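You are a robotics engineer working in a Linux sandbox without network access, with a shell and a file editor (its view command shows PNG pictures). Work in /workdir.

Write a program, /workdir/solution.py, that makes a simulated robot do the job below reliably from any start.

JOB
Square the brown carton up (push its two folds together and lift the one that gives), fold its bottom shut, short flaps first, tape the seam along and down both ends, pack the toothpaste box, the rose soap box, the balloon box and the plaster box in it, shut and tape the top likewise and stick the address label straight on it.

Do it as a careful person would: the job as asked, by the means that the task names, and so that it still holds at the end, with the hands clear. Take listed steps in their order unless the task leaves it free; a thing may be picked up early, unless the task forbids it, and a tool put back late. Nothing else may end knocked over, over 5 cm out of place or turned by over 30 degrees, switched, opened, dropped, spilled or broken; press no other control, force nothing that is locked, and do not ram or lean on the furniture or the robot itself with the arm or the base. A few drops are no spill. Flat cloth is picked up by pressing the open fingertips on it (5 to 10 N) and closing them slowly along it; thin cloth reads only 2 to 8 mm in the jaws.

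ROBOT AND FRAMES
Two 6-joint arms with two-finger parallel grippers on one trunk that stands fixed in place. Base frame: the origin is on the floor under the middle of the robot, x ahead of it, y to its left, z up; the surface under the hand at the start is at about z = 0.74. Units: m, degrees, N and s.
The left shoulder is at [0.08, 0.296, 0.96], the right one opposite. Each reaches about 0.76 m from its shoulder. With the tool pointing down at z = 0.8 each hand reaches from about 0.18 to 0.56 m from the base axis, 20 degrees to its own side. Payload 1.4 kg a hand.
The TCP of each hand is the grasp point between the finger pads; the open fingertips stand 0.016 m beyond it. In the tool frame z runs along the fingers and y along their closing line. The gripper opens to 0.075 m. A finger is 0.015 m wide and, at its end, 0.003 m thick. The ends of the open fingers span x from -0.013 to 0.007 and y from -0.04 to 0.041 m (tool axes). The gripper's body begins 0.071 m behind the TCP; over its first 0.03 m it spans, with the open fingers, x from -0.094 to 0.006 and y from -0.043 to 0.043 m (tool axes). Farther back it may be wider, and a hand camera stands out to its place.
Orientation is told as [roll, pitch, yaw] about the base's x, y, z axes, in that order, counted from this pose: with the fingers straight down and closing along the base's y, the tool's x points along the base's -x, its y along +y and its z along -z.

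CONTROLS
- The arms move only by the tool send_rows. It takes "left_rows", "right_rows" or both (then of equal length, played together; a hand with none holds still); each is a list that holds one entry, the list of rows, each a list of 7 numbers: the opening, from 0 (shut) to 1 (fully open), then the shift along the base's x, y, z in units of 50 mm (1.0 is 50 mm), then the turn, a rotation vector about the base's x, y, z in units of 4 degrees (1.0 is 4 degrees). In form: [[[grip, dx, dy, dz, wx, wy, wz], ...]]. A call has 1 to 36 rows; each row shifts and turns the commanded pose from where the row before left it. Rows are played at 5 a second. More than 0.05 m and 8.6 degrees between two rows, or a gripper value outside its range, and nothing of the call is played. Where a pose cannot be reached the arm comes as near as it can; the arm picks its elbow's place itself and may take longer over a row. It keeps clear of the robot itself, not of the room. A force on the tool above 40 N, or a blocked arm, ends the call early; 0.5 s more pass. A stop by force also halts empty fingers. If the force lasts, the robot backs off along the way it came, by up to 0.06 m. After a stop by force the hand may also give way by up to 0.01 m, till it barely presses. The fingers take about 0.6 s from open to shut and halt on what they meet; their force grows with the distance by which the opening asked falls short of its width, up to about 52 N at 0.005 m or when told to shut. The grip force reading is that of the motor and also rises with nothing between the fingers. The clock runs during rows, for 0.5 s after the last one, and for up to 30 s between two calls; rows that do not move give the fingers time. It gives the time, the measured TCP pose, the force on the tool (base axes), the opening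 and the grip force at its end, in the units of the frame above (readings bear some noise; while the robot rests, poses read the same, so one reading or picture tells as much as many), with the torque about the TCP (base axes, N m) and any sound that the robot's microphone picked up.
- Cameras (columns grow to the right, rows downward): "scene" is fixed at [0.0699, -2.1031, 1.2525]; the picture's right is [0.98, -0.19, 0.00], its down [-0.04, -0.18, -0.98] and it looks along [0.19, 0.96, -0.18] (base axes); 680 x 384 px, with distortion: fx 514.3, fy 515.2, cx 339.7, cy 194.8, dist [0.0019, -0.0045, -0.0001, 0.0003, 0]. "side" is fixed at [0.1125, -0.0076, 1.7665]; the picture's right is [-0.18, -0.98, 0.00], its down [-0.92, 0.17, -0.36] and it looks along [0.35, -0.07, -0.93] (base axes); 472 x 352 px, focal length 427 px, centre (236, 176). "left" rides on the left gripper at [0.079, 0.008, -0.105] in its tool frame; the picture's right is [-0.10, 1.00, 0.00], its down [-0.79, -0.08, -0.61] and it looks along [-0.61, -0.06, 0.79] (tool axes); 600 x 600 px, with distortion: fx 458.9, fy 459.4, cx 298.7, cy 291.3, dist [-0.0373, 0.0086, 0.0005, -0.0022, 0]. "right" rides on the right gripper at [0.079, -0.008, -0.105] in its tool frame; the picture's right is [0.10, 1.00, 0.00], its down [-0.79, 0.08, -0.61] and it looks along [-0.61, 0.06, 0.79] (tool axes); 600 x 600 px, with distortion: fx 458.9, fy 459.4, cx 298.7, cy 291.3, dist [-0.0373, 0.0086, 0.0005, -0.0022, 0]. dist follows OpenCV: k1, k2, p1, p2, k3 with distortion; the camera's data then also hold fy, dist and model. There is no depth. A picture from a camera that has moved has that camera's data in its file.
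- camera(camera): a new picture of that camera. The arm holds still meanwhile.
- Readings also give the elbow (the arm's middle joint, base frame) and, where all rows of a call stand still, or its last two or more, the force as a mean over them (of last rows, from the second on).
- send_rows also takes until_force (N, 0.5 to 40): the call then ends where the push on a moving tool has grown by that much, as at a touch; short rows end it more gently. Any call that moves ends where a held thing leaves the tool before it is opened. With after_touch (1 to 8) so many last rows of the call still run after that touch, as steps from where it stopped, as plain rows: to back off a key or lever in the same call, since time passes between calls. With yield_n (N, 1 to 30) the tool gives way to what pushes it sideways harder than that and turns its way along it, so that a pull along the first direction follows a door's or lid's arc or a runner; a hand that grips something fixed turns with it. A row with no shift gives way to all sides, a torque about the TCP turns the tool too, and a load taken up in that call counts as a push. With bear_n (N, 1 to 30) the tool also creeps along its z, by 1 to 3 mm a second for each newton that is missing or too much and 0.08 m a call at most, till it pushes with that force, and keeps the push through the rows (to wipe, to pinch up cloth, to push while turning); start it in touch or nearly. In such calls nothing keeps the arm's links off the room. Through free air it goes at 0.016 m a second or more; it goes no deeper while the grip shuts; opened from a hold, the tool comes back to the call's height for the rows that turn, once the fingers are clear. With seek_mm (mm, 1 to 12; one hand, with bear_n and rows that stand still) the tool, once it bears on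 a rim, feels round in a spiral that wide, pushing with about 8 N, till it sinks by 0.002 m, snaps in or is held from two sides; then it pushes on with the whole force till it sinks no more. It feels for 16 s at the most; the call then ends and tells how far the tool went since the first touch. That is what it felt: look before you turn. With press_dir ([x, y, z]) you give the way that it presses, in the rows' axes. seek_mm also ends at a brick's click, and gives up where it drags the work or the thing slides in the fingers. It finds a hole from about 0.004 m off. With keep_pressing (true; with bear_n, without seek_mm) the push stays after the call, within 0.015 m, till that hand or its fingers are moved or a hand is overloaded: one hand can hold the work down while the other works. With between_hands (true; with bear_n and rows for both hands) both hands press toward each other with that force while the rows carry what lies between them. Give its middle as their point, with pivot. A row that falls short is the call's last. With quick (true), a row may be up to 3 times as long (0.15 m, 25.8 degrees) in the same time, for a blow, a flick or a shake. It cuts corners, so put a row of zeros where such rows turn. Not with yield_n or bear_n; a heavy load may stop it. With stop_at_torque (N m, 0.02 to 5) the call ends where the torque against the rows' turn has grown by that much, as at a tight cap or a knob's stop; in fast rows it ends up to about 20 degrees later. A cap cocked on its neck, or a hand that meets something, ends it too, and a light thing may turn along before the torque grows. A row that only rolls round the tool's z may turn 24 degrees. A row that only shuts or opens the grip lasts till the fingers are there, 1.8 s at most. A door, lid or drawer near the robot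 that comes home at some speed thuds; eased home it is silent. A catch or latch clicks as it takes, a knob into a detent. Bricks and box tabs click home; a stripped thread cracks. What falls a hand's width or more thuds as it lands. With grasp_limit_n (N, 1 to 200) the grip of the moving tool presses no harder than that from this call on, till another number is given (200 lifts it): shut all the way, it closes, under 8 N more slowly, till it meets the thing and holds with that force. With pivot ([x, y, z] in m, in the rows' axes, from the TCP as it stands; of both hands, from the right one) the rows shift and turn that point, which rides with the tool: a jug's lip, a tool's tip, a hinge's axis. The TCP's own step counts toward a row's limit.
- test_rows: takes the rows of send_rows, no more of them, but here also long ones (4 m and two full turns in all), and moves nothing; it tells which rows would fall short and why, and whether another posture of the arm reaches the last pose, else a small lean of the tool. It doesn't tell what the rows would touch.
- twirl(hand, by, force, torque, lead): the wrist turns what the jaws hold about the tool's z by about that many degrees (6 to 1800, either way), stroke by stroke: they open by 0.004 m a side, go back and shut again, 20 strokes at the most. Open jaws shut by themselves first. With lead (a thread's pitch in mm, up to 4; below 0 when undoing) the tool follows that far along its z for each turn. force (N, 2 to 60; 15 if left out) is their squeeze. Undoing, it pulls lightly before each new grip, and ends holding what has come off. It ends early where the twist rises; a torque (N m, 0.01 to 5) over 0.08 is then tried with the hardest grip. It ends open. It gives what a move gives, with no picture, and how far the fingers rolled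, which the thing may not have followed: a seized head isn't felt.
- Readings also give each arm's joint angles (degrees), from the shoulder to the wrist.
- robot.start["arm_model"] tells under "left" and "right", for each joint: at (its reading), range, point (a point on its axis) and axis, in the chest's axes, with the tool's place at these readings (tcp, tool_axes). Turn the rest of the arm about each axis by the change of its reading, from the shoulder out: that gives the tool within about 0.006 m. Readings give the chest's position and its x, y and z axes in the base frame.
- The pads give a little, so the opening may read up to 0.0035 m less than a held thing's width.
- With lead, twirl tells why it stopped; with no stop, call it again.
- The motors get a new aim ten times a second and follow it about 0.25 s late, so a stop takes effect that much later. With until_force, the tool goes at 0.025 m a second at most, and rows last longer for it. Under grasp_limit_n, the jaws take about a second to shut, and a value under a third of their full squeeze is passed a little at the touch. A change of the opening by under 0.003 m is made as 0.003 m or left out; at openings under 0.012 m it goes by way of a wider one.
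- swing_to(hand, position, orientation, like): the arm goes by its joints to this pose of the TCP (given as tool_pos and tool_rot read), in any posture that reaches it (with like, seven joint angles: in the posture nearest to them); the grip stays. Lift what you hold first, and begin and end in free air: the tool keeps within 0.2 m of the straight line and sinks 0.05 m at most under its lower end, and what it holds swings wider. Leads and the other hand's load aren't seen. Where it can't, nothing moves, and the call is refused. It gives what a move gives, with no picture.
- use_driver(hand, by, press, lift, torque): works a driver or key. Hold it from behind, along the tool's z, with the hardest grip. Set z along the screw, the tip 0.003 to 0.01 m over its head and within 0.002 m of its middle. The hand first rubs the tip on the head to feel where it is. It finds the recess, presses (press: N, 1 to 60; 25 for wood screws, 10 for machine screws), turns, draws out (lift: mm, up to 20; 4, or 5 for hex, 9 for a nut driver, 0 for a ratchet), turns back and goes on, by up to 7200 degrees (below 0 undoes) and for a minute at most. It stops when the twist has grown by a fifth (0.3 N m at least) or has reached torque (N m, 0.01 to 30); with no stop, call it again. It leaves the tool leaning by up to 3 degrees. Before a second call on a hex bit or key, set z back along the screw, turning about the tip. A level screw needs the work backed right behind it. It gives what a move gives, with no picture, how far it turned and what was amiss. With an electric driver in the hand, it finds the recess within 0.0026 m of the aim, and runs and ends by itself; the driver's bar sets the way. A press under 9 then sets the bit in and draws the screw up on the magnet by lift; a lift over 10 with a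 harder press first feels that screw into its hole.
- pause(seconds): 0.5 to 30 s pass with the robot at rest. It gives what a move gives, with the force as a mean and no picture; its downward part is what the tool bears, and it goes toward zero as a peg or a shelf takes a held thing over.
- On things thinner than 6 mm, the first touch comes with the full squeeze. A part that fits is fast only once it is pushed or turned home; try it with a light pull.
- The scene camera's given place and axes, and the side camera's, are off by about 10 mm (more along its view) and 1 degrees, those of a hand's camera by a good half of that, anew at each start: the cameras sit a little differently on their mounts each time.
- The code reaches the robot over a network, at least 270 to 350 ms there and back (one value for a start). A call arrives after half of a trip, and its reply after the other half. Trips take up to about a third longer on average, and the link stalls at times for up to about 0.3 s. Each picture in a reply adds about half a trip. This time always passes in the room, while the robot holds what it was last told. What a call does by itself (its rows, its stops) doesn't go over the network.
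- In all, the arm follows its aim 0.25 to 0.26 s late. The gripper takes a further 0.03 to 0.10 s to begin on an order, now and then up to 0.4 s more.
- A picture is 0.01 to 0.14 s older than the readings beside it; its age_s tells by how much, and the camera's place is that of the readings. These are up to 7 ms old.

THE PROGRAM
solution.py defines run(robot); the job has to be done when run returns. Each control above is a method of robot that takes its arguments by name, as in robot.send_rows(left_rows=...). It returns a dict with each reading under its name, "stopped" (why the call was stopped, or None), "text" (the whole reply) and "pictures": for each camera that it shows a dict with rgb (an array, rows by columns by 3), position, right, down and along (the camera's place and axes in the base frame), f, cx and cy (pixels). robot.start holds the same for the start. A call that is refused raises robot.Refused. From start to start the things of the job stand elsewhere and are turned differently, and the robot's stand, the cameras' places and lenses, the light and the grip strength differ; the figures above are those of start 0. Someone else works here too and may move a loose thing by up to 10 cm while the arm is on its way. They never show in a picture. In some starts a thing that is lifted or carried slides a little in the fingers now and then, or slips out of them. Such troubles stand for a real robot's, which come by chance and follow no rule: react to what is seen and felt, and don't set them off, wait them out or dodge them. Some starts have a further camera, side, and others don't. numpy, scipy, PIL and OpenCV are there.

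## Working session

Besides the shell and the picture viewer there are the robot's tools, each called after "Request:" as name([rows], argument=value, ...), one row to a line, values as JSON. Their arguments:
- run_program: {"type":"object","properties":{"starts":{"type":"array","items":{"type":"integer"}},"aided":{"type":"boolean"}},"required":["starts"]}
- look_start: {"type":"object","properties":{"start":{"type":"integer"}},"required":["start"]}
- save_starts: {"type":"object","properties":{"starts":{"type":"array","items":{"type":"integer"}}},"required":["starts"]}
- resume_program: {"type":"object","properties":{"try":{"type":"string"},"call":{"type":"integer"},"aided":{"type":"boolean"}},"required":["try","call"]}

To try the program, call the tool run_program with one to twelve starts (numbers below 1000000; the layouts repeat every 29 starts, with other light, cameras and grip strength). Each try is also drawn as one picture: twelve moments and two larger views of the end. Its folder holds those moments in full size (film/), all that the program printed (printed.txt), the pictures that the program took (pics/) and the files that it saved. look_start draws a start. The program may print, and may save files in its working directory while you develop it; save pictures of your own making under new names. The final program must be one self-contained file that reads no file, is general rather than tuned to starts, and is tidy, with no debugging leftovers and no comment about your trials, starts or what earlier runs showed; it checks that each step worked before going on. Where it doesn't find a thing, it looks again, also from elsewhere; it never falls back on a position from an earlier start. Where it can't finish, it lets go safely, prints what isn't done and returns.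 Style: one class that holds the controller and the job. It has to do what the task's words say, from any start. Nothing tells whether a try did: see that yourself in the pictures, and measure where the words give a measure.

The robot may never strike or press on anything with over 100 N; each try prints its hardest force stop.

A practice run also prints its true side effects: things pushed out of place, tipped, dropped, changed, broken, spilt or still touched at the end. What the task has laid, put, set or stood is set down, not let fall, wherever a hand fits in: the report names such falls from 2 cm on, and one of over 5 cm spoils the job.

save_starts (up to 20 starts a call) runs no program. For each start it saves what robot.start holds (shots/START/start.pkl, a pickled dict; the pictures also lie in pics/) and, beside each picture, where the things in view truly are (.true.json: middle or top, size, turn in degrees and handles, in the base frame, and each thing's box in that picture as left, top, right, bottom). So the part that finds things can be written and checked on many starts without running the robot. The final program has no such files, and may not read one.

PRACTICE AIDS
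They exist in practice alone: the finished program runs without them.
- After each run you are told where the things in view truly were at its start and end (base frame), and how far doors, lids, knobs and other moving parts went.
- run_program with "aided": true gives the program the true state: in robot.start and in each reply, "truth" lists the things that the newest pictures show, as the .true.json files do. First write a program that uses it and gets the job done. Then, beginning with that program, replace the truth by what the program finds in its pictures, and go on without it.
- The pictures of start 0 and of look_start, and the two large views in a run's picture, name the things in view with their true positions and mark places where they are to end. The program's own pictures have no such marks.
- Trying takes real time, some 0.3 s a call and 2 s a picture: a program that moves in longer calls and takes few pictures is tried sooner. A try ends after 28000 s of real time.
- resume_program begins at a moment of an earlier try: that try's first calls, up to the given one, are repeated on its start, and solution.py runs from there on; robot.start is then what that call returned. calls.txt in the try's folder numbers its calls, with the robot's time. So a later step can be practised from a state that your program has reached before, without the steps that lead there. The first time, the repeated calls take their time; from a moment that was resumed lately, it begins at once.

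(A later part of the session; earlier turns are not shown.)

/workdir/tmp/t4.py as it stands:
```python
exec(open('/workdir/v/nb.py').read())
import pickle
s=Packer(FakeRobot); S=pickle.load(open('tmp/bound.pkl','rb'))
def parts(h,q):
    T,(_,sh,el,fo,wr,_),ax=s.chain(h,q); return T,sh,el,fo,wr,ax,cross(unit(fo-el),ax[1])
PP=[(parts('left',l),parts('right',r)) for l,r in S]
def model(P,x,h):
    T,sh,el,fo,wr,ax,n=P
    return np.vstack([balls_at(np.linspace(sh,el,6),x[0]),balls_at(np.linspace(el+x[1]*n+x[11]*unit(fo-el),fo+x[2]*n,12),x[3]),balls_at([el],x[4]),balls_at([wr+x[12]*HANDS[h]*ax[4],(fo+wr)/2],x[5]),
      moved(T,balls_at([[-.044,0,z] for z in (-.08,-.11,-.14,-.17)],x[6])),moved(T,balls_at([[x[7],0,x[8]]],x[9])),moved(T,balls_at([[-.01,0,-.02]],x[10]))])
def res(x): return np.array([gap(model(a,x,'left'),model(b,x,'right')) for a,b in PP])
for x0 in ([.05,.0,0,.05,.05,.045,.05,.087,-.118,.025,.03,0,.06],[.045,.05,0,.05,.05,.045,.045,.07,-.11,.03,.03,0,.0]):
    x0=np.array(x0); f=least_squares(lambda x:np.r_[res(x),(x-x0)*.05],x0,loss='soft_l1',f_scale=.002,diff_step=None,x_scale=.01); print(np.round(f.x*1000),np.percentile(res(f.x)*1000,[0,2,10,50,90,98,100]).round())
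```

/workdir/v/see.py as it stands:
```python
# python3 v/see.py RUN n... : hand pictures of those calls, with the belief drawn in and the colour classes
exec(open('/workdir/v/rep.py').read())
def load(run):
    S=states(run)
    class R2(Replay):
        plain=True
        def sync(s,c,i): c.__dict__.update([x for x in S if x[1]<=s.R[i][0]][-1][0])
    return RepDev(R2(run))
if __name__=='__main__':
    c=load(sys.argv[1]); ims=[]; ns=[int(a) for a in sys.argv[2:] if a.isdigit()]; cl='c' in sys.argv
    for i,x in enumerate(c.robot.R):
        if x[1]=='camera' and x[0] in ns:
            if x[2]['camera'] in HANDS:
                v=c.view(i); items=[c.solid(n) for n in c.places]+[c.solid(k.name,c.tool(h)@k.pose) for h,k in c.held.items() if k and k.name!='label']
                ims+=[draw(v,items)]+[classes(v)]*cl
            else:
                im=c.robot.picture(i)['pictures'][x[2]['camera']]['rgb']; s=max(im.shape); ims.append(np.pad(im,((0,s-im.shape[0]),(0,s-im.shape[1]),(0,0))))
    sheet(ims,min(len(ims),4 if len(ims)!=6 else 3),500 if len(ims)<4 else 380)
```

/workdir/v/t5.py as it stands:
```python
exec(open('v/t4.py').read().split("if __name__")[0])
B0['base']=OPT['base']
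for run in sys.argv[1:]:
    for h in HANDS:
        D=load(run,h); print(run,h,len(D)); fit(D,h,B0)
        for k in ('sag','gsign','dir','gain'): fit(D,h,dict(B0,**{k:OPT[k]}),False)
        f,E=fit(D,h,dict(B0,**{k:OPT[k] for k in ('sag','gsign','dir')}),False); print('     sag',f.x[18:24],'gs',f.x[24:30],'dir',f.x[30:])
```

```bash
cd /workdir; cat src/p5*.py; cat src/dev.py | sed -n 1,113p | cut -c1-170; cat dev/f1.py
```

```text
    # ---------------------------------------------------------------- squaring the carton up

    def see_carton(self):
        return self.find('carton', 'right', 'left', least=2)

    def drag(self, goal, grips, press, opening):
        """Slides the carton to a place with both hands pressing on it; grips(h) are a hand's possible poses on it."""
        start, blocks = self.places['carton'], self.obstacles('carton')
        way = [blend(start, goal, k) for k in (0, 0.5, 1)]
        hands = {h: max(grips(h), key=lambda H: min(0.012, self.ease(h, [T @ H for T in way], blocks, opening))) for h in HANDS}
        at = lambda h, T, push=press: self.pushing(h, np.eye(4), T @ hands[h], -push * Z)
        self.bring(**{h: (raised(at(h, start, 0), 0.08), opening) for h in HANDS})
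        self.confirm('carton', *HANDS)
        self.move(**{h: raised(at(h, start, 0), 0.03) for h in HANDS}, speed=0.015)
        for h in HANDS if self.carton.lying else ():
            self.feel(h, raised(at(h, start, 0), -0.01), 4)
            hands[h] = raised(hands[h], self.tool(h)[2, 3] - (start @ hands[h])[2, 3])
        self.move(**{h: at(h, start) for h in HANDS}, speed=0.008)
        ends, leads = {h: apply(goal @ inverse(start), self.fingertip(h)) for h in HANDS}, {h: np.zeros(3) for h in HANDS}
        for _ in range(6):
            self.move(**{h: pose(leads[h]) @ at(h, goal) for h in HANDS}, speed=0.01, spin=3)
            lags = {h: (ends[h] - self.fingertip(h)) * (1, 1, 0) for h in HANDS}
            leads = {h: np.clip(leads[h] + lags[h], -0.03, 0.03) for h in HANDS}
            self.note('drag', lags)
            if max(map(length, lags.values())) < 0.003:
                break
        self.move(**{h: [at(h, goal), at(h, goal, 0), raised(at(h, goal, 0), 0.08)] for h in HANDS}, speed=0.012)
        self.places['carton'] = goal

    def slide_flat(self):
        """Slides the flat carton to its place by the flaps that point to the robot."""
        def grips(h):
            return [pose((-0.075, HANDS[h] * y, 0.008)) @ turn(Z, yaw) @ turn(X, -HANDS[h] * roll) @ turn(Y, -pitch) @ DOWN @ pose(-TIP * Z)
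                    for y, yaw, roll, pitch in grid((0.12, 0.08), (0, -25, 25), (0, 15, -15), (0, 15, 30))]
        for _ in range(4):
            if close_to(self.see_carton(), self.squaring, 0.018, 5):
                return
            self.drag(self.squaring, grips, 6, 0)
        raise RuntimeError('the flat carton does not slide')

    @staticmethod
    def at_fold(h, angle, slid=0.0, lift=0.0):
        """A shut hand at its fold when the short walls have risen by an angle; the frame is under the lower long wall."""
        if h == 'left':
            y, z, roll = 0.123 - (lift - 0.003) * cos(angle) / sin(angle) * (lift > 0), lift, -np.interp(angle, (72, 85, 108), (20, 32, 48))
        else:
            lean, depth = np.interp(angle, (0, 85, 108), (12, 18, 42)), np.interp(angle, (0, 45, 108, 150), (0.008, 0.015, 0.015, 0.004))
            y = -0.123 - 0.17 * cos(angle) - 0.0035 * sin(angle) - depth * sin(lean)
            z, roll = 0.002 + 0.17 * sin(angle) - depth * cos(lean), 14 - lean
        return pose((-0.01, y - slid, z)) @ turn(X, roll) @ turn(Y, -15) @ DOWN @ pose(-TIP * Z)

    @staticmethod
    def slide_for(O):
        """How far the carton is to slide to the right while it opens, to come within easy reach of the right hand."""
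        return max(0.01, O[1, 3] + 0.145)

    def squaring_hands(self, T):
        O = T @ pose(0.085 * Y)
        return {'left': [pose(0.012 * Y) @ O @ self.at_fold('left', 2), O @ self.at_fold('left', 108, self.slide_for(O), 0.03)],
                'right': [pose(-0.012 * Y) @ O @ self.at_fold('right', 2), O @ self.at_fold('right', 141, self.slide_for(O))]}

    def open_tube(self, strength):
        """Pushes the folds together, lifts the right one and holds it far past square for a while, since the card springs back."""
        O, begin = self.places['carton'] @ pose(0.085 * sin(self.carton.shear) * Y), max(2.0, 90 - self.carton.shear)
        slide, floor = self.slide_for(O), {'left': 0.0, 'right': 0.002}

        def at(h, angle, push=0.0, down=0.0, slid=0.0, lift=0.0, off=0.0):
            T = pose((0, HANDS[h] * off, floor[h])) @ self.at_fold(h, angle, slid * slide, lift)
            return self.pushing(h, O, T, (0, -HANDS[h] * push, -down))

        def rise(*angles):
            pushes = np.interp(angles, (11, 16, 22, 30, 45, 72), (strength, 0.8 * strength, 14, 10, 6, 3))
            self.move([at('left', begin, push, 3 + push / 5) for push in pushes],
                      [at('right', a, push, 0.4 * push * sin(a)) for a, push in zip(angles, pushes)], speed=0.008, spin=3)
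        self.bring(**{h: (raised(at(h, begin, off=0.015), 0.06), 0) for h in HANDS})
        self.confirm('carton', *HANDS)
        self.move(**{h: raised(at(h, begin, off=0.015), 0.015) for h in HANDS})
        for h in HANDS if begin < 8 else ['left']:
            self.feel(h, raised(at(h, begin, off=0.015), -0.014), 5)
            floor[h] += self.fingertip(h)[2] - TABLE
        self.move([at('left', begin, 0, 4, off=0.005), at('left', begin, 8, 8)],
                  [at('right', begin, off=0.005), at('right', begin, 8 * cos(begin))], speed=0.008)
        self.note('at', 'closed in')
        rise(begin)
        self.note('at', 'squeezed')
        rise(*[a for a in (6, 11, 16, 22, 30, 40) if a > begin] or [begin])
        self.note('at', 'rise', 'right wall')
        if begin < 40 and length(self.fingertip('left') - self.fingertip('right')) > 0.404:
            self.move(right=[at('right', a, 4) for a in (20, 6, begin)], speed=0.01)
            self.move(**{h: [at(h, begin, off=0.015), raised(at(h, begin, off=0.015), 0.06)] for h in HANDS})
            return
        rise(50, 60, 72)
        self.move(left=at('left', 72, 2, lift=0.03), speed=0.005)
        stages = ((75, 0.35), (85, 0.7), (95, 0.93), (108, 1))
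        self.move([at('left', a, 2, 0, slid, 0.03) for a, slid in stages], [at('right', a, 2, 1, slid) for a, slid in stages],
                  speed=0.008, spin=3)
        away = lambda y, z, push=0: self.pushing('left', O, pose((0, y, z)) @ self.at_fold('left', 108, slide, 0.03), -push * Z)
        self.move(left=[away(0.055, 0.04), away(0.13, 0.13)])
        self.move(right=[at('right', a, 0, 2, 1) for a in (120, 132, 141)], speed=0.008, spin=3)
        self.move(left=[away(0.12, 0.15), away(0.04, 0.145)])
        self.move(left=[away(0.04, 0.1), away(0.04, 0.096, 5)], speed=0.008)
        self.wait(4)
        self.note('at', 'over', 'right wall')
        self.move(left=[away(0.04, 0.15), away(0.13, 0.17)], speed=0.02)
        self.move(right=[at('right', a, slid=1) for a in (120, 100, 80, 65)], speed=0.01)
        self.move(right=raised(at('right', 65, slid=1, off=0.02), 0.06))
        self.places['carton'], self.carton.shear = O @ pose(-slide * Y), 0.0

    def square_up(self):
        for strength in (26, 30, 33):
            if self.carton.shear > 80:
                self.slide_flat()
            self.open_tube(strength)
            self.see_carton()
            if self.carton.shear < 5:
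                return
        raise RuntimeError('the carton does not open')

    def stand_up(self):
        """Takes the lying carton by its upper flap and tips it on end, drawing its far edge along the table."""
        start = self.see_carton()
        if not self.carton.lying:
            return
        shear, edge, blocks = self.carton.shear, start @ pose(0.135 * X), self.obstacles('carton')

        def way(goal, y):
            poses = []
            for angle in (-1, 0, 5, 10, 20, 30, 40, 50, 60, 70, 80, 90):
                E, pitch = blend(edge, goal @ pose(-0.088 * X), np.clip((angle - 5) / 45, 0, 1)), max(24, angle + 8)
                hinge = apply(turn(Y, max(angle, 0)), (-0.186, y - 0.085 * sin(shear), 0.004 + 0.17 * cos(shear)))
                along = cos(pitch) * X - sin(pitch) * Z
                tip = hinge - (0.06 * along if angle > 0 else (0.06 - 0.042 * angle) * X)
                poses.append(E @ tip_at(tip, cos(60) * along - sin(60) * Y, y=cross(along, Y)))
            return poses
        goals = [self.bench @ pose((x, y, 0)) for x, y in grid((0, -0.02, -0.04), (0, 0.03)) if self.bench[0, 3] + x > self.table.near + 0.095]
        goal, y = max(itertools.product(goals, (0.03, 0.05)), key=lambda option: min(0.008, self.ease('left', way(*option), blocks, 0.6))
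                      - 0.03 * length(option[0][:3, 3] - self.bench[:3, 3]))
        poses = way(goal, y)
        self.bring(left=(poses[0], 0.6))
        self.confirm('carton', 'left')
        self.move(poses[1], speed=0.015)
        if not self.grip('left', 0.0035, 15):
            raise RuntimeError('the flap of the lying carton was missed')
        self.move(poses[2:], speed=0.015, spin=5)
        self.note('at', 'stood', 'flap', 'inside')
        self.set_jaws('left', 0.4)
        self.move(raised(poses[-1] @ pose(-0.05 * Z), 0.025))
        self.places['carton'], self.carton.lying = goal, False

    def flap(self, k, angle, radius, off=0.0):
        """For an upper flap, in the carton's frame: a point at a radius, `off` its outer face; its direction; that face's normal."""
        out, (half, high) = level(90 * k), ((0.0865, 0.051), (0.1215, 0.047))[k % 2]
        along, normal = cos(angle) * Z - sin(angle) * out, cos(angle) * out + sin(angle) * Z
        return half * out + high * Z + radius * along + off * normal, along, normal

    def shift(self, goal, distance=0.012, angle=3, seen=False):
        """Draws the standing carton to a place, unless it stands there."""
        def on_top(h):
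            return [self.carton_frame(np.eye(4)) @ self.astride(HANDS[h] * y, 0, lean, HANDS[h] * (90 + swing))
                    for y, lean, swing in grid((0.07, 0.09), (35, 42, 28), (0, 15, 30))]
        for tries in range(4):
            start = self.see_carton() if tries or not seen else self.places['carton']
            if close_to(start, goal, distance * (1 + tries / 4), angle * (1 + tries / 4)):
                return
            if self.carton.upper[2] > 30:
                self.drag(goal, on_top, 9, 0.93)
            else:
                self.draw_by_flap(goal)
        raise RuntimeError('the carton cannot be put in its place')

    def draw_by_flap(self, goal):
        way = [self.carton_frame(blend(self.places['carton'], goal, k)) for k in (0, 0.33, 0.67, 1)]
        (tip, along, _), blocks = self.flap(2, self.carton.upper[2], 0.05), self.obstacles('carton')
        options = [(h, tip_at(tip + (0.085 * sin(self.carton.shear) + 0.02 * HANDS[h]) * Y,
                              -cos(lean) * along - HANDS[h] * sin(lean) * Y, x=HANDS[h] * Y))
                   for h in ('right', 'left') for lean in (30, 40, 20, 50)]
        h, H = max(options, key=lambda option: min(0.008, self.ease(option[0], [K @ option[1] for K in way], blocks, 0.7)))
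        self.bring(**{h: (way[0] @ H @ pose(-0.06 * Z), 0.7)})
        self.confirm('carton', h)
        self.go(h, way[0] @ H, speed=0.015)
        if self.grip(h, 0.0035, 15):
            self.go(h, [K @ H for K in way[1:]], speed=0.012, spin=3)
            self.places['carton'] = goal
        self.set_jaws(h, 0.6)
        self.go(h, self.aim[h] @ pose(-0.06 * Z))


import re, pickle, time, traceback, sys
RESUME=''
np.set_printoptions(suppress=True,linewidth=170,precision=1)
def mm(v): return np.round(np.array(v)*1000).astype(int)
TN={'carton':'brown carton right wall','label':'address label','tape gun':'blue tape gun'}
class Tap:
    Refused=None
    def __init__(s,robot): s.r=robot; s.start=robot.start; s.Refused=robot.Refused; s.n=0; s.truth={}; s.fresh=[]; s.note(robot.start,'start',{})
    def note(s,rep,name,kw):
        if rep.get('truth') is not None and rep.get('pictures'):
            for t in rep['truth']: s.truth[t['name']]=t
            s.fresh=[t['name'] for t in rep['truth']]
        r=dict(rep); r['pictures']={k:{a:b for a,b in p.items() if a!='rgb'} for k,p in (rep.get('pictures') or {}).items()}
        with open('replies.pkl','ab') as f: pickle.dump((s.n,name,kw,r),f)
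    def __getattr__(s,name):
        def call(**kw):
            rep=getattr(s.r,name)(**kw); s.n+=1; s.note(rep,name,kw)
            if name=='send_rows':
                if rep['stopped'] and 'as much as was asked' not in rep['stopped']: print(f"   STOP #{s.n}",rep['stopped'][:120])
                for l in rep['text'].split('\n'):
                    if l and not re.match(r"(heard|stops so|clock|left_|right_|chest|left joints|right joints|stopped)",l): print(f"   >> #{s.n}",l[:160])
            return rep
        return call
class Dev(Packer):
    verbose=False
    def __init__(s,robot):
        super().__init__(robot if 'plain' in vars(type(robot)) else Tap(robot)); s.stage=0
        if RESUME and robot.start['clock']>1:
            st,n,truth=pickle.loads(bytes.fromhex(RESUME)); s.__dict__.update(st); s.robot.n=n; s.robot.truth=truth
    def save(s):
        with open('state.pkl','ab') as f: pickle.dump(({k:v for k,v in s.__dict__.items() if k not in ('robot','reading','views')},s.robot.n,s.robot.truth),f)
    def play(s,paths,**kw):
        for h,P in paths.items():
            m,T=min(((s.margin(h,T),T) for T,_ in P),key=lambda a:a[0])
            if m<-4: print(f"   !! #{s.robot.n} reach {h} {m:.0f}",mm(T[:3,3]),np.round(s.joints(h,T)).astype(int))
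        ok=super().play(paths,**kw); s.save(); return ok
    def true_place(s,name):
        T=s.robot.truth
        if name=='carton':
            for pair,k in ((('left wall','right wall'),90),(('front top flap','back top flap'),0),(('front bottom flap','back bottom flap'),0)):
                P=[T['brown carton '+w] for w in pair if 'brown carton '+w in s.robot.fresh]
                if len(P)==2 and (k or abs(P[0]['now']-P[1]['now'])<2):
                    a,b=[np.array(t['centre']) for t in P]; return on_table(*((a+b)/2)[:2],wrap(bearing(a-b)-k,180))
            return None
        t=T.get(TN.get(name,name))
        if t and t['name'] in s.robot.fresh: return on_table(*t['centre'][:2],t['yaw']+90*(name=='label'))
    def err(s,name,T=None):
        T=s.places[name] if T is None else T; P=s.true_place(name)
        return '?' if P is None else f"{mm(T[:2,3]-P[:2,3])}{wrap(bearing(T[:,0])-bearing(P[:,0]),180):.1f}"
    def gun_true(s):
        if 'blue tape gun' not in s.robot.fresh: return None
        P=s.tool('right')@s.held['right'].pose; t=s.robot.truth['blue tape gun']; v=np.array(t['handles'][0])-t['centre']
        def res(w):
            R=Rotation.from_rotvec(w).as_matrix()@P[:3,:3]; x=R[:,0]
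            return np.r_[(R@[-.0934,-.0175,0]-v)/.0006,(np.degrees(np.arccos(R[2,2]))-t.get('tilt',0))/.3,wrap(bearing(x)-t['yaw'])/(.3/max(np.hypot(*x[:2]),.02)),w*3]
        w=least_squares(res,np.zeros(3)).x; return pose(t['centre'],Rotation.from_rotvec(w).as_matrix()@P[:3,:3])@pose(-.029*Z)
    def true_roller(s):
        if not s.robot.truth: return ''
        s.peek(); G=s.gun_true(); P=s.true_place('carton'); P=s.lastP=getattr(s,'lastP',None) if P is None else P
        if G is None or P is None: return '?'
        return f"{mm(apply(inverse(s.carton_frame(P)),apply(G,ROLLER))-TOP*Z)} C{s.err('carton')}"
    def note(s,name,*a):
        if not s.verbose: return
        n=f'#{s.robot.n}'
        if name=='calibration': print('  cal',a[1],[s.offsets[h] for h in HANDS])
        elif name=='roll': print('  ',n,'roll',mm(a[0][:2]),'miss',mm(a[1]),np.round(s.force('right')).astype(int),*re.findall('heard: (.*)',s.reading['text']),'true',s.t
        elif name=='gauge': print('  ',n,'gauge',mm(a[0][:3]),a[0][3:],'sd',a[1][:3]*1000,a[1][3:],a[2])
        elif name=='confirm': print('  ',n,'confirm',a[0],'%.2f'%a[1],a[2],mm(a[3][0][:2]),'%.1f'%a[3][1][2])
        elif name=='drag': print('  ',n,'drag',*[mm(v[:2]) for v in a[0].values()])
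        elif name=='cross': print('  ',n,'cross',a[0][0],np.array(a[0][1])*(1000,1,1,1),mm(a[1]))
        elif name=='tape': print('  ',n,'tape',a[0],np.round(a[1]*100).astype(int))
        elif name=='stuck': print('  ',n,'label',mm(a[0][:2]),a[0][2],a[1])
        elif name=='at': print('  ',n,a[0],s.at('left'),s.at('right'),(s.peek(),s.brief(*a[1:]))[1] if s.robot.truth and a[1:] else '')
        elif s.stage: print('  ',n,name,mm(a[0][:2,3]),'%.0f'%bearing(a[0][:,0]),'err',s.err(name,a[0]),'sd %.1f %.1f n %d ev %.2f'%(a[1][:2].max()*1000,a[1][2],a[2],a[3]
    def see_carton(s):
        T=super().see_carton()
        if s.verbose: print('     form %.0f'%s.carton.shear,np.round(s.carton.upper).astype(int),s.brief('flap','right wall') if s.robot.truth else '')
        return T
    def recover(s):
        e=sys.last_trouble
        if e: print('    ','<'.join(f'{f.name}:{f.lineno}' for f in traceback.extract_tb(e.__traceback__)[:0:-1][:5]),f'#{s.robot.n}')
        s.peek('side','scene'); super().recover()
    def drive(s,last=99,tries=True):
        out=sys.stdout; sys.stdout=open('log.txt','w',buffering=1); s.verbose=True; steps=s.steps(); end='done'
        def guarded(act):
            try: act()
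            except Exception as e:
                sys.last_trouble=e
                if not tries: raise ValueError(str(e))
                raise
        try:
            while s.stage<min(len(steps),last+1):
                what,act=steps[s.stage]; s.save(); print(f"== {s.stage} {what} #{s.robot.n} t{s.reading['clock']:.0f}")
                if not s.attempt(what,lambda: guarded(act)): end='gave up: '+what; break
                if s.stage==0: print('  ',mm(list(vars(s.table).values())),*[n[:4] for n in s.places])
                s.stage+=1
            s.save()
        except Exception: end=f'crash in {what} #{s.robot.n}'; traceback.print_exc(file=sys.stdout); s.peek('side','scene')
        print(end); sys.stdout=out; print(end)
    def brief(s,*keys):
        o=[]
        for n in sorted(s.robot.fresh):
            t=s.robot.truth[n]
            if any(k in n for k in keys):
                m=''.join(w[0] for w in n.split()[2:]) if 'carton' in n else n.split()[-2]
                o.append(f"{m}:{t['now']:.0f}" if 'now' in t else f"{m or 'C'}:{mm(t.get('centre',t.get('top')))}y{t.get('yaw'):.0f}t{t.get('tilt')}")
        return ' '.join(o)
    def peek(s,*cs):
        for c in cs or ('side',):
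            if c in s.robot.start['pictures'] or s.robot.start['clock']>1: s.robot.camera(camera=c)
    def at(s,h): return f"{h[0]} tip{mm(s.fingertip(h))} F{np.round(s.force(h)).astype(int)} w{s.width(h)*1000:.0f}"
def run(robot): Dev(robot).drive()
```

```bash
cd /workdir; cat src/p3*.py
```

```text
    # ---------------------------------------------------------------- the things

    @property
    def carton(self):
        return self.forms['carton']

    def carton_frame(self, T=None, form=None):
        """The frame in the middle of the carton's walls."""
        T, form = self.places['carton'] if T is None else T, form or self.carton
        if form.lying:
            return T @ pose((0.0035 + 0.085 * cos(form.shear)) * Z) @ turn(Y, -90)
        return T @ pose((0.0525 if form.lower.any() else 0.136) * Z)

    def parts(self, name, T=None, form=None, whole=False):
        """The (colour, blocks) of a thing that stands on the table at T; parts of no useful colour only for the whole."""
        T, form = self.places[name] if T is None else T, self.forms[name] if form is None else form
        if name == 'carton':
            parts = [('brown', carton_blocks(self.carton_frame(T, form), form.shear, form.upper, form.lower))]
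        elif name == 'label':
            parts = [('white', [block(T, LABEL, FEEDER_TOP * Z)]), ('black', [block(T, (0.118, 0.12, 0.074), (0.0265, 0, 0.037))])]
        elif name == 'tape gun':
            T = T @ turn(X, form, 0.029 * Z) @ turn(Y, form / 40, ROLL)
            parts = [('orange', disc(T, 0.0533, 0.051, ROLL)), ('blue', [block(T, (0.128, 0.019, 0.03), HANDLE)]),
                     (None if form else 'blue', disc(T, 0.0367, 0.002, ROLL + 0.0245 * Z)),
                     (None, [block(T @ pose((0.112, -0.024, 0.029)) @ turn(Z, -38), (0.1, 0.036, 0.056))])]
        else:
            parts = [(BOXES[name][0], [block(T, form, form[2] / 2 * Z)])]
        return [(colour, np.array(blocks)) for colour, blocks in parts if colour or whole]

    def solid(self, name, T=None, form=None):
        return np.concatenate([blocks for _, blocks in self.parts(name, T, form, True)])

    def obstacles(self, *skipped):
        return np.concatenate([self.furniture] + [self.solid(name) for name in self.places if name not in skipped])

    # ---------------------------------------------------------------- seeing

    def snap(self, h):
        """A new picture from a hand's camera."""
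        view = develop(self.robot.camera(camera=h)['pictures'][h])
        read = pose(self.reading[h + '_tool_pos'],
                    Rotation.from_euler('xyz', self.reading[h + '_tool_rot'], degrees=True).as_matrix() * (-1, 1, -1))
        if h not in self.lens:
            self.lens[h] = SimpleNamespace(mount=inverse(read) @ view.camera, f=view.f, centre=view.centre, dist=view.dist)
        view.hand, view.tool = h, self.tool(h)
        view.angles = self.joints(h, view.tool) - self.offsets[h]
        view.camera = view.tool @ self.lens[h].mount @ self.mounts[h]
        balls = np.vstack([self.body(k, self.joints(k, self.tool(k)))[:-5 if k == h else None] for k in HANDS])
        arms = covered(view, np.array([block(pose(ball[:3], view.tool[:3, :3]), 3 * [2 * ball[3] + 0.008]) for ball in balls]))
        view.masks.update(robot=view.masks['dark'] & arms, black=view.masks['dark'] & ~arms)
        return view

    def search(self, views, name, form, places):
        """That of the places (x, y, yaw) at which the views show a thing best."""
        x, y, c, s, scores = places[:, :1], places[:, 1:2], cos(places[:, 2:]), sin(places[:, 2:]), []
        for colour, blocks in self.parts(name, pose(TABLE * Z), form):
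            a, b, z = self.random.permutation(spots(blocks, 0.04, 0.8))[:60 if name == 'carton' else 24].T
            chunks = np.array_split(np.stack([x + c * a - s * b, y + s * a + c * b, z + 0 * x], -1), len(places) // 9000 + 1)
            scores.append(sum(np.concatenate([evidence(view, colour, chunk).mean(1) for chunk in chunks]) for view in views))
        return places[np.argmax(np.min(scores, 0) + 0.3 * np.sum(scores, 0))]

    def guess(self, views, name, near=None, form=None):
        """The rough place of a thing: anywhere on the table, or near a place."""
        if near is None:
            table, yaws = self.table, {'carton': range(-60, 61, 15), 'label': range(-45, 46, 15), 'tape gun': range(0, 360, 20)}
            places = grid(np.arange(table.near, table.far, 0.02), np.arange(table.right, table.left, 0.02),
                          yaws.get(name, range(-90, 90, 30)))
        else:
            shifts = np.arange(-0.12, 0.121, 0.015)
            places = (*near[:2, 3], bearing(near[:, 0])) + grid(shifts, shifts, range(-30, 31, 10))
        shifts = np.arange(-0.016, 0.017, 0.004)
        places = self.search(views, name, form, places) + grid(shifts, shifts, range(-18, 19, 3))
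        return on_table(*self.search(views, name, form, places))

    def calibrate(self, views, names, radii):
        """Fits the offsets of the joints, the mounts of arms and cameras and the places of things to the views."""
        def unpack(x):
            arms, things = list(zip(HANDS, x[:34].reshape(2, 17))), zip(names, x[34:].reshape(-1, 3))
            return ({h: a[:6] for h, a in arms}, {h: pose(a[6:9], spun(a[9:12])) for h, a in arms},
                    {h: pose(a[12:15]) @ turn(X, a[15], SHOULDERS[h]) @ turn(Y, a[16], SHOULDERS[h]) for h, a in arms},
                    {name: self.places[name] @ pose((*t[:2], 0)) @ turn(Z, t[2]) for name, t in things})

        def model(x):
            offsets, mounts, bases, places = unpack(x)
            return ([bases[v.hand] @ self.nominal(v.hand, v.angles + offsets[v.hand])[0] @ self.lens[v.hand].mount @ mounts[v.hand]
                     for v in views], [(colour, places[name] @ blocks) for name in names for colour, blocks in shapes[name]])
        shapes = {name: self.parts(name, np.eye(4)) for name in names}
        x, doubt, agreeing = fit(views, model, 2 * ARM_ERRORS + len(names) * [0.05, 0.05, 15], radii, self.errors)
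        for view, camera in zip(views, model(x)[0]):
            view.camera = camera
        self.errors, (self.offsets, self.mounts, self.bases, places) = x[:34], unpack(x)
        self.places.update(places)
        return doubt, agreeing

    def likeness(self, views, name, T=None, form=None):
        """How well a thing explains the views: the share of the spots in and around its outline that are as they should be."""
        shape, colours = self.solid(name, T, form), [colour for colour, _ in self.parts(name, T, form)]
        others, right, wrong = swollen(self.obstacles(name)[2:], 0.01), 0, 0
        table = self.table
        top = np.array([block(on_table(table.near + 0.35, (table.left + table.right) / 2, 0), (0.7, table.left - table.right, 0.001))])
        for view in views:
            meets = lambda blocks, rays=RAYS: hidden(rays, inverse(view.camera) @ blocks)
            rays = RAYS[meets(swollen(shape, 0.04))]
            if len(rays):
                shows = lambda colour: sample(view.masks[colour], project(view, rays)[None])[0] > 0.5
                own, inside = np.any([shows(colour) for colour in colours], 0), meets(shape, rays)
                outside = meets(top, rays) & ~meets(np.concatenate([swollen(shape, 0.002), others]), rays)
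                right += (own & inside).sum()
                wrong += (shows('green') & inside).sum() + (own & ~shows('white') & outside).sum()
        return (right + 3) / (right + wrong + 3)

    def refine(self, views, name, T, form):
        """Fits a thing near T to the views. Returns the worth of the fit (zero unless it is sure), its place and its form."""
        def unpack(x):
            shaped = changed(form, shear=form.shear + x[3], upper=form.upper + x[4:]) if len(x) > 3 else form
            return T @ pose((*x[:2], 0)) @ turn(Z, x[2]), shaped
        cameras, spread = np.array([view.camera for view in views]), [0.02, 0.02, 10]
        if name == 'carton' and form.shear < 80:
            spread += [8] + 4 * [0.1 if form.upper.min() > 80 else 8]
        x, doubt, agreeing = fit(views, lambda x: (cameras, self.parts(name, *unpack(x))), spread, (24, 16, 10, 6, 4, 3))
        share = self.likeness(views, name, *unpack(x))
        self.note(name, unpack(x)[0], doubt, agreeing, share)
        sure = agreeing >= 15 and doubt[:2].max() < 0.002 and doubt[2] < 2.5 and share > (0.94 if name == 'carton' else 0.7)
        return agreeing * share ** 2 * sure, *unpack(x)

    def note(self, *a):
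        pass

    def in_sight(self, h, q, points, others):
        """The share of the points that a hand's camera shows at joint angles q, past the balls of the arms."""
        lens = self.lens[h]
        camera = self.chain(h, q)[0] @ lens.mount
        balls = moved(inverse(camera), np.vstack([self.bulk(h, q, 1 if not self.held[h] else None), others]))
        balls = balls[balls[:, 2] > 0.03]
        rays = apply(inverse(camera), points)
        along = np.clip(rays @ balls[:, :3].T / length(rays)[:, None] ** 2, 0, 1)
        free = (length(along[..., None] * rays[:, None] - balls[:, :3]) > 1.1 * balls[:, 3]).all(1)
        return (free & (np.abs(project(lens, rays) - lens.centre) < 0.95 * lens.centre).all(1)).mean()

    def look(self, h, points, earlier=(), slope=(35, 85), toward=(0, 360)):
        """Takes a hand to where it sees the points, from another side than the earlier views, and takes a picture."""
        middle, size = points.mean(0), length(points - points.mean(0)).max()
        points, now, others = self.random.permutation(points)[:40], self.joints(h, self.aim[h]), self.bulk(self.other(h))
        room, ranked = self.roominess(h, self.obstacles(), 1), []
        for _ in range(4000):
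            around, down, roll, nod, far = self.random.uniform(*zip(toward, slope, (0, 360), (0, 22), (0.17 + size, 0.3 + 1.4 * size)))
            sight = cos(down) * level(around) - sin(down) * Z
            T = aimed(middle - far * sight, sight, x=level(roll)) @ turn(X, -nod) @ inverse(self.lens[h].mount)
            if self.margin(h, T) > 6 and room(q := self.joints(h, T)).min() > 0.03:
                alike = max([0] + [sight @ unit(middle - view.camera[:3, 3]) - 0.6 for view in earlier])
                ranked.append((self.in_sight(h, q, points, others) - alike - 0.5 * far - 0.001 * length(q - now), T))
                if len(ranked) == 60:
                    break
        if ranked:
            self.travel(h, max(ranked, key=lambda entry: entry[0])[1], None if self.held[h] else 1)
        return self.snap(h)

    def find(self, name, *hands, least=1):
        """Looks for a thing, first where it was, then from other sides and all over the table."""
        views, last, lost = [], self.places.get(name), name in self.fallen
        least = max(least, 2 * lost)
        for attempt in range(8):
            h, unsure = hands[attempt % len(hands)], lost or attempt >= least
            if last is not None and attempt < least + 2:
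                points = spots(swollen(self.solid(name), 0.07 * lost), 0.04, 1 + 0.5 * (attempt >= least))
                h = max(hands, key=lambda k: HANDS[k] * last[1, 3]) if abs(last[1, 3]) > 0.25 else h
            else:
                x, y = self.random.uniform((0.35, 0.1), (0.55, 0.45)) * (1, HANDS[h])
                points = spots([block(on_table(x, y, 0), (0.3, 0.3, 0.01))], 0.06)
            views.append(self.look(h, points, views))
            anywhere = lost or last is None or attempt >= least + 2
            if len(views) >= least and self.spot(views[-3:], name, anywhere, self.other_forms(name) * unsure):
                self.fallen.discard(name)
                return self.places[name]
        raise RuntimeError(f'the {name} is not to be seen')

    def spot(self, views, name, anywhere=False, other_forms=()):
        """Whether the views show a thing surely, near its last place or anywhere; notes where and in what form."""
        if name in BOXES and 'tape gun' in self.places:
            views = [without(view, self.solid('tape gun')) for view in views]
        found = []
        for form in (self.forms[name], *other_forms):
            found.append((0,) if anywhere else self.refine(views, name, self.places[name], form))
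            if not found[-1][0] or name in BOXES:
                T = self.guess(views, name, None if anywhere else self.places[name], form)
                found += [self.refine(views, name, T @ turn(Z, a), form) for a in range(0, 180 if name in BOXES else 1, 45)]
            if name == 'carton' and found[-1][0]:
                break
        best = max(found, key=lambda entry: entry[0])
        if best[0]:
            _, T, self.forms[name] = best
            self.places[name] = T @ turn(Z, 180 * (name in BOXES and T[:, 0] @ self.places.get(name, T)[:, 0] < 0))
        return best[0] > 0

    def other_forms(self, name):
        """What else may have become of a thing."""
        form = self.forms[name]
        if name == 'carton' and not form.lower.any() and form.upper.max() < 25:
            return [changed(form, lying=lying, shear=shear, upper=np.zeros(4))
                    for lying, shear in ((True, 0), (False, 0), (True, 87.7), (True, 25), (True, 45), (True, 65))]
        if name == 'carton':
            return [changed(form, upper=np.array([far, short, near, short], float))
                    for short in (85, 60, 0) for far, near in ((53, 53), (25, 53), (0, 0), (25, 0), (90, 90))]
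        if name not in self.fallen:
            return []
        return [size for size in itertools.permutations(form) if size[0] > size[1] and size != form] if name in BOXES else [180 - form]

    def still_there(self, views, name, distance=0.012):
        """Whether the views agree with the place where a thing was last found."""
        share, expected, form = self.likeness(views, name), self.places[name], self.forms[name]
        agreeing, T, _ = self.refine(views, name, expected, form)
        self.note('confirm', name, share, agreeing, step(expected, T))
        return close_to(expected, T, distance, 6) if agreeing else share > (0.9 if name == 'carton' else 0.7)

    def confirm(self, name, *hands):
        """Makes sure, from where the hands stand, that a thing has not been moved since it was found."""
        if not self.still_there([self.snap(h) for h in hands], name):
            raise RuntimeError(f'the {name} has been moved')

    def gauge(self, h, view, shape):
        """Finds how a thing with these (colour, blocks) sits in a hand. Returns whether the view shows that."""
        held, tool = self.held[h], self.tool(h)
        seated = lambda x: pose(x[:3], spun(x[3:])) @ held.pose
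        model = lambda x: (view.camera[None], [(colour, tool @ seated(x) @ blocks) for colour, blocks in shape])
        fits = [fit([view], model, (0.008, 0.003, 0.006, 1.5, 5, 1.5), (*wide, 20, 10, 5, 3), (0, 0, 0, 0, swing))
                for swing, *wide in ((0, 40), (0,), (-5,), (5,))]
        x, doubt, agreeing = max(fits, key=lambda result: result[2] - abs(result[0][4]))
        self.note('gauge', x, doubt, agreeing)
        if agreeing >= 15:
            held.pose = seated(x)
        return agreeing >= 15

    def chart(self, views):
        """Finds the table's edges and what stands along its back."""
        xs, ys = np.arange(0.12, 1.0, 0.01), np.arange(-0.9, 0.9, 0.01)
        grid = np.stack(np.broadcast_arrays(xs[:, None], ys, TABLE), -1)
        seen = lambda colour: sum(sample(v.masks[colour], project(v, apply(inverse(v.camera), grid))) for v in views)
        green, white = seen('green'), seen('white')
        top = cv2.morphologyEx(np.uint8((green > 0.9) & (green > 0.5 * white)), cv2.MORPH_OPEN, np.ones((5, 5)))
        rows, columns = np.nonzero(top.sum(1) > 15)[0], np.nonzero(top.sum(0) > 12)[0]
        if not len(rows) or not len(columns):
            raise RuntimeError('the table is not to be seen')
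        standing = cv2.morphologyEx(np.uint8((white > 0.9) & (green < 0.5)), cv2.MORPH_OPEN, np.ones((3, 3)))
        feet = []
        for band in np.array_split(np.arange(columns[0], columns[-1]), 13):
            behind = [x for x, row in zip(xs, standing[:, band]) if row.any() and x > xs[rows[0]] + 0.3]
            if 'label' in self.places and np.abs(ys[band] - self.places['label'][1, 3]).min() < 0.1:
                behind = [x for x in behind if x > self.places['label'][0, 3] + 0.1]
            feet.append((min(behind + [0.95]), ys[band].mean(), 0.01 * len(band) + 0.01))
        self.table = SimpleNamespace(near=xs[rows[0]], far=min(0.8, max(x for x, _, _ in feet)), right=ys[columns[0]], left=ys[columns[-1]])
        return [block(pose((x, y, TABLE)) @ turn(Y, 15), (0.2, width, 0.29), (0.1, 0, 0.145)) for x, y, width in feet]

    def survey(self):
        """Overlooks the table, learns the errors of arms and cameras from that, and finds all things."""
        unknown = np.array(self.furniture + [block(on_table(0.5, 0, 0), (0.8, 1.8, 0.1), 0.05 * Z),
                                             block(on_table(0.6, 0, 0) @ turn(Y, 20), (0.3, 1.0, 0.3), (0.15, 0, 0.15))])
        views, hands = [], sorted(HANDS, key=lambda h: HANDS[h] * self.aim[h][1, 3])
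        for q, h in itertools.product(SURVEY, hands):
            self.travel(h, self.chain(h, np.array(q, float))[0], 1, unknown)
            views.append(self.snap(h))
        self.places['carton'] = self.guess(views, 'carton')
        self.calibrate(views, ['carton'], (60, 40, 25, 15, 8))
        self.chart(views)
        self.places.update({name: self.guess(views, name) for name in ('tape gun', 'label')})
        self.calibrate(views, list(self.places), (20, 12, 8))
        names = ['tape gun', 'label', *BOXES]
        for name in names:
            if not self.spot(views, name, anywhere=True):
                self.places.pop(name, None)
        doubt, agreeing = self.calibrate(views, list(self.places), (6, 4, 3))
        self.note('calibration', doubt, agreeing)
        if agreeing < 300:
            raise RuntimeError('the flat carton is not to be seen')
        self.furniture += self.chart(views)
        for h in HANDS:
            self.rebase(h)
        for name in names:
            if name not in self.places:
                self.find(name, *sorted(HANDS, reverse=name in ('tape gun', 'plaster box')), least=2)
        self.views = views
```

```bash
cd /workdir; grep -h -E "cross|STOP|>>|Trying" runs/089_start36/log.txt | cut -c1-200 | head -24; echo; grep -h -E "cross|STOP|>>|Trying" runs/089_start39/log.txt | cut -c1-200 | head -14; echo; grep -h cross runs/087_*/log.txt runs/089_start{15,16,17,18,19,20}/log.txt | cut -c1-100; cat tmp/q6.py
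```

```text
Trying to fold the bottom shut: the flaps do not shut.
   #228 cross 86 [ 0. 55. 60. 15.] 45
   >> #263 right hand out of reach, approached as far as the arm can: row 1 (row 1: the arm would meet the other arm; short by 0.007 m and 0.0 degrees)
Trying to tape the bottom: an arm cannot get there.
   #300 cross 86 [ 0. 55. 60. 15.] 41
   >> #333 right hand out of reach, approached as far as the arm can: row 3 (row 3: the arm would meet the other arm; short by 0.005 m and 0.0 degrees)
Trying to tape the bottom: an arm cannot get there.
   #372 cross 86 [ 0. 48. 60. 30.] 41
   >> #407 right hand out of reach, approached as far as the arm can: row 1 (row 1: the arm would meet the other arm; short by 0.004 m and 0.0 degrees)
Trying to tape the bottom: an arm cannot get there.
   #460 cross 86 [ 0. 55. 60. 15.] 37
   >> #497 right hand out of reach, approached as far as the arm can: row 3 (row 3: the arm would meet the other arm; short by 0.005 m and 2.0 degrees)
Trying to tape the bottom: an arm cannot get there.

   #202 cross 86 [25. 48. 60. 30.] 37
   >> #237 right hand out of reach, approached as far as the arm can: row 1 (row 1: the arm would meet the other arm; short by 0.006 m and 0.0 degrees)
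Trying to tape the bottom: an arm cannot get there.
   #292 cross 86 [ 0. 48. 60. 30.] 37
   >> #327 right hand out of reach, approached as far as the arm can: row 1 (row 1: the arm would meet the other arm; short by 0.005 m and 0.0 degrees)
Trying to tape the bottom: an arm cannot get there.
   #364 cross 86 [ 0. 48. 60. 15.] 40
   >> #401 right hand out of reach, approached as far as the arm can: row 1 (row 1: the arm would meet the other arm; short by 0.007 m and 0.0 degrees)
Trying to tape the bottom: an arm cannot get there.
   #439 cross 86 [ 0. 48. 60. 15.] 43
   >> #474 right hand out of reach, approached as far as the arm can: row 1 (row 1: the arm would meet the other arm; short by 0.007 m and 0.0 degrees)
Trying to tape the bottom: an arm cannot get there.

   #179 cross 86 [ 0. 40. 60.  0.] 46
   #426 cross 86 [ 0. 30. 45.  0.] 55
   #478 cross 86 [ 0. 30. 45.  0.] 55
   #193 cross 86 [ 0. 50. 60.  0.] 38
   #284 cross 86 [ 0. 40. 60.  0.] 45
   #203 cross 86 [ 0. 40. 45.  0.] 43
   #506 cross 86 [ 0. 40. 60.  0.] 45
   #191 cross 86 [ 0. 50. 60.  0.] 38
   #442 cross 78 [  0.  30.  45. -20.] 46
   #188 cross 86 [ 0. 50. 60.  0.] 39
   #445 cross 82 [ 0. 30. 45.  0.] 55
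   #194 cross 86 [ 0. 40. 45.  0.] 43
   #465 cross 82 [ 0. 30. 45.  0.] 55
   #225 cross 86 [ 0. 50. 60.  0.] 38
   #190 cross 86 [ 0. 40. 45.  0.] 43
   #457 cross 86 [ 0. 30. 45.  0.] 54
   #538 cross 86 [ 0. 30. 45.  0.] 53
   #199 cross 86 [ 0. 55. 60.  0.] 36
   #212 cross 86 [ 0. 48. 60. 15.] 48
   #289 cross 86 [ 0. 55. 60. 15.] 46
   #564 cross 86 [ 0. 48. 60. 15.] 50
   #665 cross 86 [ 0. 48. 60. 15.] 51
   #196 cross 86 [ 0. 48. 60. 30.] 53
   #466 cross 82 [ 0. 40. 60. 15.] 55
   #197 cross 86 [ 0. 48. 60. 30.] 55
   #450 cross 86 [ 0. 40. 60. 15.] 55
exec(open('/workdir/v/see.py').read().split("if __name__")[0])
c=load(sys.argv[1]); a,b=map(int,sys.argv[2:4])
for i,(n,m,kw,r) in enumerate(c.robot.R):
    if a<=n<=b and m=='send_rows':
        c.robot.sync(c,i); c.reading=r
        B={h:moved(inverse(c.bases[h]),c.body(h,c.motors(h),c.width(h)/JAW)) for h in HANDS}; L,R=B.values()
        D=length(L[:,None,:3]-R[:,:3])-L[:,3:]-R[:,3]; k=np.unravel_index(D.argmin(),D.shape)
        print(n,[h[0] for h in kw if 'rows' in h],'gap',mm(D.min()),tuple(map(int,k)),mm(L[k[0],:3]),mm(R[k[1],:3]),c.motors('left').round().astype(int),c.motors('right').round().astype(int),'REF' if 'other arm' in r['text'] else '')
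```

```bash
cd /workdir; python3 tmp/q6.py 089_start36 256 263; python3 tmp/q6.py 089_start39 230 237; echo; python3 tmp/q6.py 089_start39 396 401; grep -B9 ">> #237" runs/089_start39/log.txt | cut -c1-150; cat tmp/t5.py
```

```text
257 ['l'] gap 73 (8, 10) [ 352  270 1119] [ 330  277 1015] [-4  4 81 80 40 73] [ 72  66  59 -39 157 -85] 
259 ['l'] gap 55 (32, 22) [ 121  212 1092] [ 240  238 1038] [ 55  33  74  19 115   7] [ 72  66  59 -39 157 -85] 
260 ['l'] gap 52 (28, 25) [ 256   24 1160] [ 161    3 1097] [ 55  35  82  11 112   8] [ 72  66  59 -39 157 -85] 
261 ['r'] gap 50 (28, 25) [ 256   24 1160] [ 162    2 1099] [ 55  35  82  11 111   8] [ 71  65  62 -41 156 -86] 
263 ['r'] gap 50 (28, 25) [ 256   24 1160] [ 162    2 1099] [ 55  35  82  11 111   8] [ 71  65  62 -42 155 -86] REF
231 ['l'] gap 59 (9, 25) [ 189   70 1166] [ 169    5 1086] [ 69  -8  82  79 135 -65] [ 70  68  60 -45 154 -94] 
233 ['l'] gap 70 (31, 22) [ 104  236 1049] [ 249  228 1019] [ 55  33  71  28 115  -5] [ 70  68  60 -45 154 -94] 
234 ['l'] gap 57 (28, 25) [ 252   23 1173] [ 169    5 1085] [ 55  34  78  20 113  -3] [ 70  68  60 -45 154 -94] 
235 ['r'] gap 51 (28, 25) [ 252   23 1173] [ 175    1 1090] [ 55  34  78  20 113  -3] [ 69  67  64 -44 150 -93] 
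237 ['r'] gap 51 (28, 25) [ 252   23 1173] [ 175    2 1090] [ 55  34  78  20 113  -3] [ 69  67  64 -44 150 -93] REF

396 ['l'] gap 56 (28, 25) [ 263   11 1171] [ 173    1 1092] [ 55  38  70  24 111  11] [ 69  68  56 -30 152 -87] 
397 ['r'] gap 54 (28, 25) [ 263   11 1171] [ 176   -1 1092] [ 55  38  71  24 111  11] [ 69  68  58 -31 150 -89] 
399 ['r'] gap 50 (28, 25) [ 263   11 1171] [ 178   -3 1096] [ 55  38  71  24 111  11] [ 68  66  60 -33 150 -89] 
401 ['r'] gap 50 (28, 25) [ 263   11 1171] [ 178   -3 1095] [ 55  38  71  24 111  11] [ 68  66  60 -33 150 -89] REF
   #219 roll [-35  12] miss [ 2  0 -1] [ 0 -2  9] rip, rip true [  0 -31  12] C[6 5]1.1
   #221 roll [ 0 12] miss [ 1 -2  3] [-1 -2  5] rip true [-5 -4 12] C[6 5]1.1
   #223 roll [45 12] miss [1 2 2] [-1 -2  4] rip, rip true [-4 43 13] C[6 5]-0.9
   #225 roll [90 12] miss [1 3 2] [-1 -2  2] rip true [-3 88 12] C[6 5]-0.9
   #227 roll [145  12] miss [  2  22 -27] [-1 -2 -3] rip true [  3 164 -21] C[6 6]-1.7
   #229 roll [150 -12] miss [-3  1  3] [ 0  1 -3] true [ -4 147 -15] C[6 6]-1.7
   #232 carton [ 464 -122] 10 err [9 2]-2.1 sd 0.7 0.2 n 160 ev 1.00
   #232 gauge [ 9  1 -5] [1.3 4.8 0.3] sd [0.7 2.3 1.2] [1.3 0.8 1.1] 53
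   #235 roll [148 -17] miss [-5 -2  1] [ 1  4 -5] true [  9 146 -17] C[9 2]0.6
   >> #237 right hand out of reach, approached as far as the arm can: row 1 (row 1: the arm would meet the other arm; short by 0.006 m and 0.0 degrees
exec(open('/workdir/v/see.py').read().split("if __name__")[0])
from scipy.optimize import differential_evolution as de
c=load('087_start10'); i=[i for i,x in enumerate(c.robot.R) if x[0]==230][0]; c.robot.sync(c,i); c.reading=c.robot.R[i][3]
print(mm(c.places['carton'][:2,3]),bearing(c.places['carton'][:,0]))
def arm(h,aims,op=None):
    return c.margin(h,*aims),np.vstack([c.bulk(h,c.reachable(h,T),op) for T in aims])
def f(x,show=0):
    cx,cy,yaw,pitch,hx,y,lean,swing,roll=x; c.places['carton']=on_table(cx,cy,yaw); K=c.carton_frame()
    gs=[c.gun_hand(0.15,-0.017,pitch),c.gun_hand(0.16,-0.058,pitch-10)]
    hs=[c.pushing('left',K,pose(hx*X)@c.astride(y,z,lean,90+swing)@turn(Z,roll),-p*Z) for z,p in((.04,0),(0,25))]
    m1,m2=c.margin('right',*gs),c.margin('left',*hs)
    if min(m1,m2)<2: return -min(m1,m2)/1000
    (m1,R),(m2,L)=arm('right',gs),arm('left',hs,.5); g=gap(L,R); top=(L[10:39,2]-L[10:39,3]).min()-.97+.015
    ch=clearance(np.vstack([L[:23],R[:23]]),np.array(c.furniture[:2])); er=min(c.elbow_room('left',L[:39]),c.elbow_room('left',L[39:]))
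    if show: print(np.round(x*[1e3,1e3,1,1,1e3,1e3,1,1,1]),'gap',mm(g),'m',int(m1),int(m2),mm([top,ch,er]))
    return -min(g,.04+m1/400,.04+m2/400,top+.05,ch+.05,er+.06)
for B in ([(.46,.4601),(-.12,-.1199),(5,5.01),(76,88),(0,1e-4),(-.05,.05),(25,55),(15,90),(-60,60)],[(.46,.4601),(-.12,-.1199),(5,5.01),(76,88),(-.03,.03),(-.05,.05),(25,55),(15,90),(-90,90)],[(.45,.52),(-.2,-.05),(-5,20),(76,88),(0,1e-4),(-.05,.05),(25,55),(15,90),(-60,60)]):
    r=de(f,B,popsize=8,maxiter=40,seed=1,polish=False,tol=0); f(r.x,1)
```

```bash
cd /workdir; ls -t dev | head -5; ls runs/088*; cat runs/088*/solution.py 2>/dev/null | tail -32 | cut -c1-220
```

```text
g2.py
g1.py
f1.py
f7.py
f6.py
calls.txt
film
film.png
pics
printed.txt
solution.py
tests.pkl
        o=[]
        for n in sorted(s.robot.fresh):
            t=s.robot.truth[n]
            if any(k in n for k in keys):
                m=''.join(w[0] for w in n.split()[2:]) if 'carton' in n else n.split()[-2]
                o.append(f"{m}:{t['now']:.0f}" if 'now' in t else f"{m or 'C'}:{mm(t.get('centre',t.get('top')))}y{t.get('yaw'):.0f}t{t.get('tilt')}")
        return ' '.join(o)
    def peek(s,*cs):
        for c in cs or ('side',):
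            if c in s.robot.start['pictures'] or s.robot.start['clock']>1: s.robot.camera(camera=c)
    def at(s,h): return f"{h[0]} tip{mm(s.fingertip(h))} F{np.round(s.force(h)).astype(int)} w{s.width(h)*1000:.0f}"
def run(robot):
    s=Packer(robot); rng=np.random.default_rng(1); out=[]
    s.places={}; s.furniture+=[block(pose((.5,0,.76)),(.5,1.2,.16))]
    s.retire(*HANDS)
    R0=np.array([70,62,57,-28,150,-88.]); L0=np.array([52,22,62,38,113,21.])
    s.travel('right',s.chain('right',R0)[0],.3); s.travel('left',s.chain('left',L0)[0],.5)
    G=lambda l,r: gap(s.body('left',l,.5),s.body('right',r,.3))
    ok=lambda h,q: (q>JOINT_RANGE[:,0]+4).all() and (q<JOINT_RANGE[:,1]-4).all() and q[2]>30 and s.elbow_room(h,b:=s.body(h,q))>.02 and clearance(b,np.array(s.furniture[:2]))>-1
    now={h:s.sent[h] for h in HANDS}
    while len(out)<420:
        r=R0+rng.normal(0,[6,6,8,8,8,8]); l=L0+rng.normal(0,[8,10,10,15,15,25]); l2=l+rng.normal(0,[10,10,12,15,20,25])
        if not(ok('right',r) and ok('left',l) and ok('left',l2) and min(G(L0+(l-L0)*k,R0+(r-R0)*k) for k in (.3,.6,1))>.06 and -.02<G(l2,r)<.0): continue
        Q={'left':np.vstack([np.linspace(L0,l,4)[1:],np.linspace(l,l2,34)[1:]]),'right':np.vstack([np.linspace(R0,r,4)[1:],np.tile(r,(33,1))])}
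        rows={}
        for h in HANDS:
            P=[now[h]]+[s.nominal(h,q)[0] for q in Q[h]]
            rows[h+'_rows']=[[[.5 if h=='left' else .3,*map(float,step(A,B)[0]/.05),*map(float,step(A,B)[1]/4)] for A,B in zip(P,P[1:])]]
        try: t=robot.test_rows(**rows)['text']
        except robot.Refused as e: t='REF '+str(e)
        out.append((Q,t))
    pickle.dump(out,open('tests.pkl','wb')); print(out[0][1][:500])
```

```bash
cd /workdir; cat > tmp/u1.py <<'E'
exec(open('/workdir/v/see.py').read().split("if __name__")[0])
import pickle,re,glob
out=pickle.load(open(glob.glob('runs/088*/tests.pkl')[0],'rb'))
print(len(out)); 
for Q,t in out[:3]: print(t[:420].replace('\n','|')); print()
E
python3 tmp/u1.py; ls -t tmp/*.py | head -8
```

```text
420
left hand would fall short: row 29, 30, 31, 32, 33, 34, 35, 36 (row 29: the arm would meet the other arm; short by 0.006 m and 0.0 degrees; no clear posture reaches the last pose from here)

left hand would fall short: row 11, 12, 13, 14, 15, 16, 17, 18, 19, 20, 21, 22, 23, 24, 25, 26, 27, 28, 29, 30, 31, 32, 33, 34, 35, 36 (row 11: the arm would meet the other arm; short by 0.005 m and 1.0 degrees; no clear posture reaches the last pose from here)

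left hand would fall short: row 16, 17, 18, 19, 20, 21, 22, 23, 24, 25, 26, 27, 28, 29, 30, 31, 32, 33, 34, 35, 36 (row 16: the arm would meet the other arm; short by 0.003 m and 1.0 degrees; another posture of the arm reaches the last pose)

tmp/all.py
tmp/u1.py
tmp/e11.py
tmp/e10.py
tmp/t6.py
tmp/e9.py
tmp/t5.py
tmp/t4.py
```

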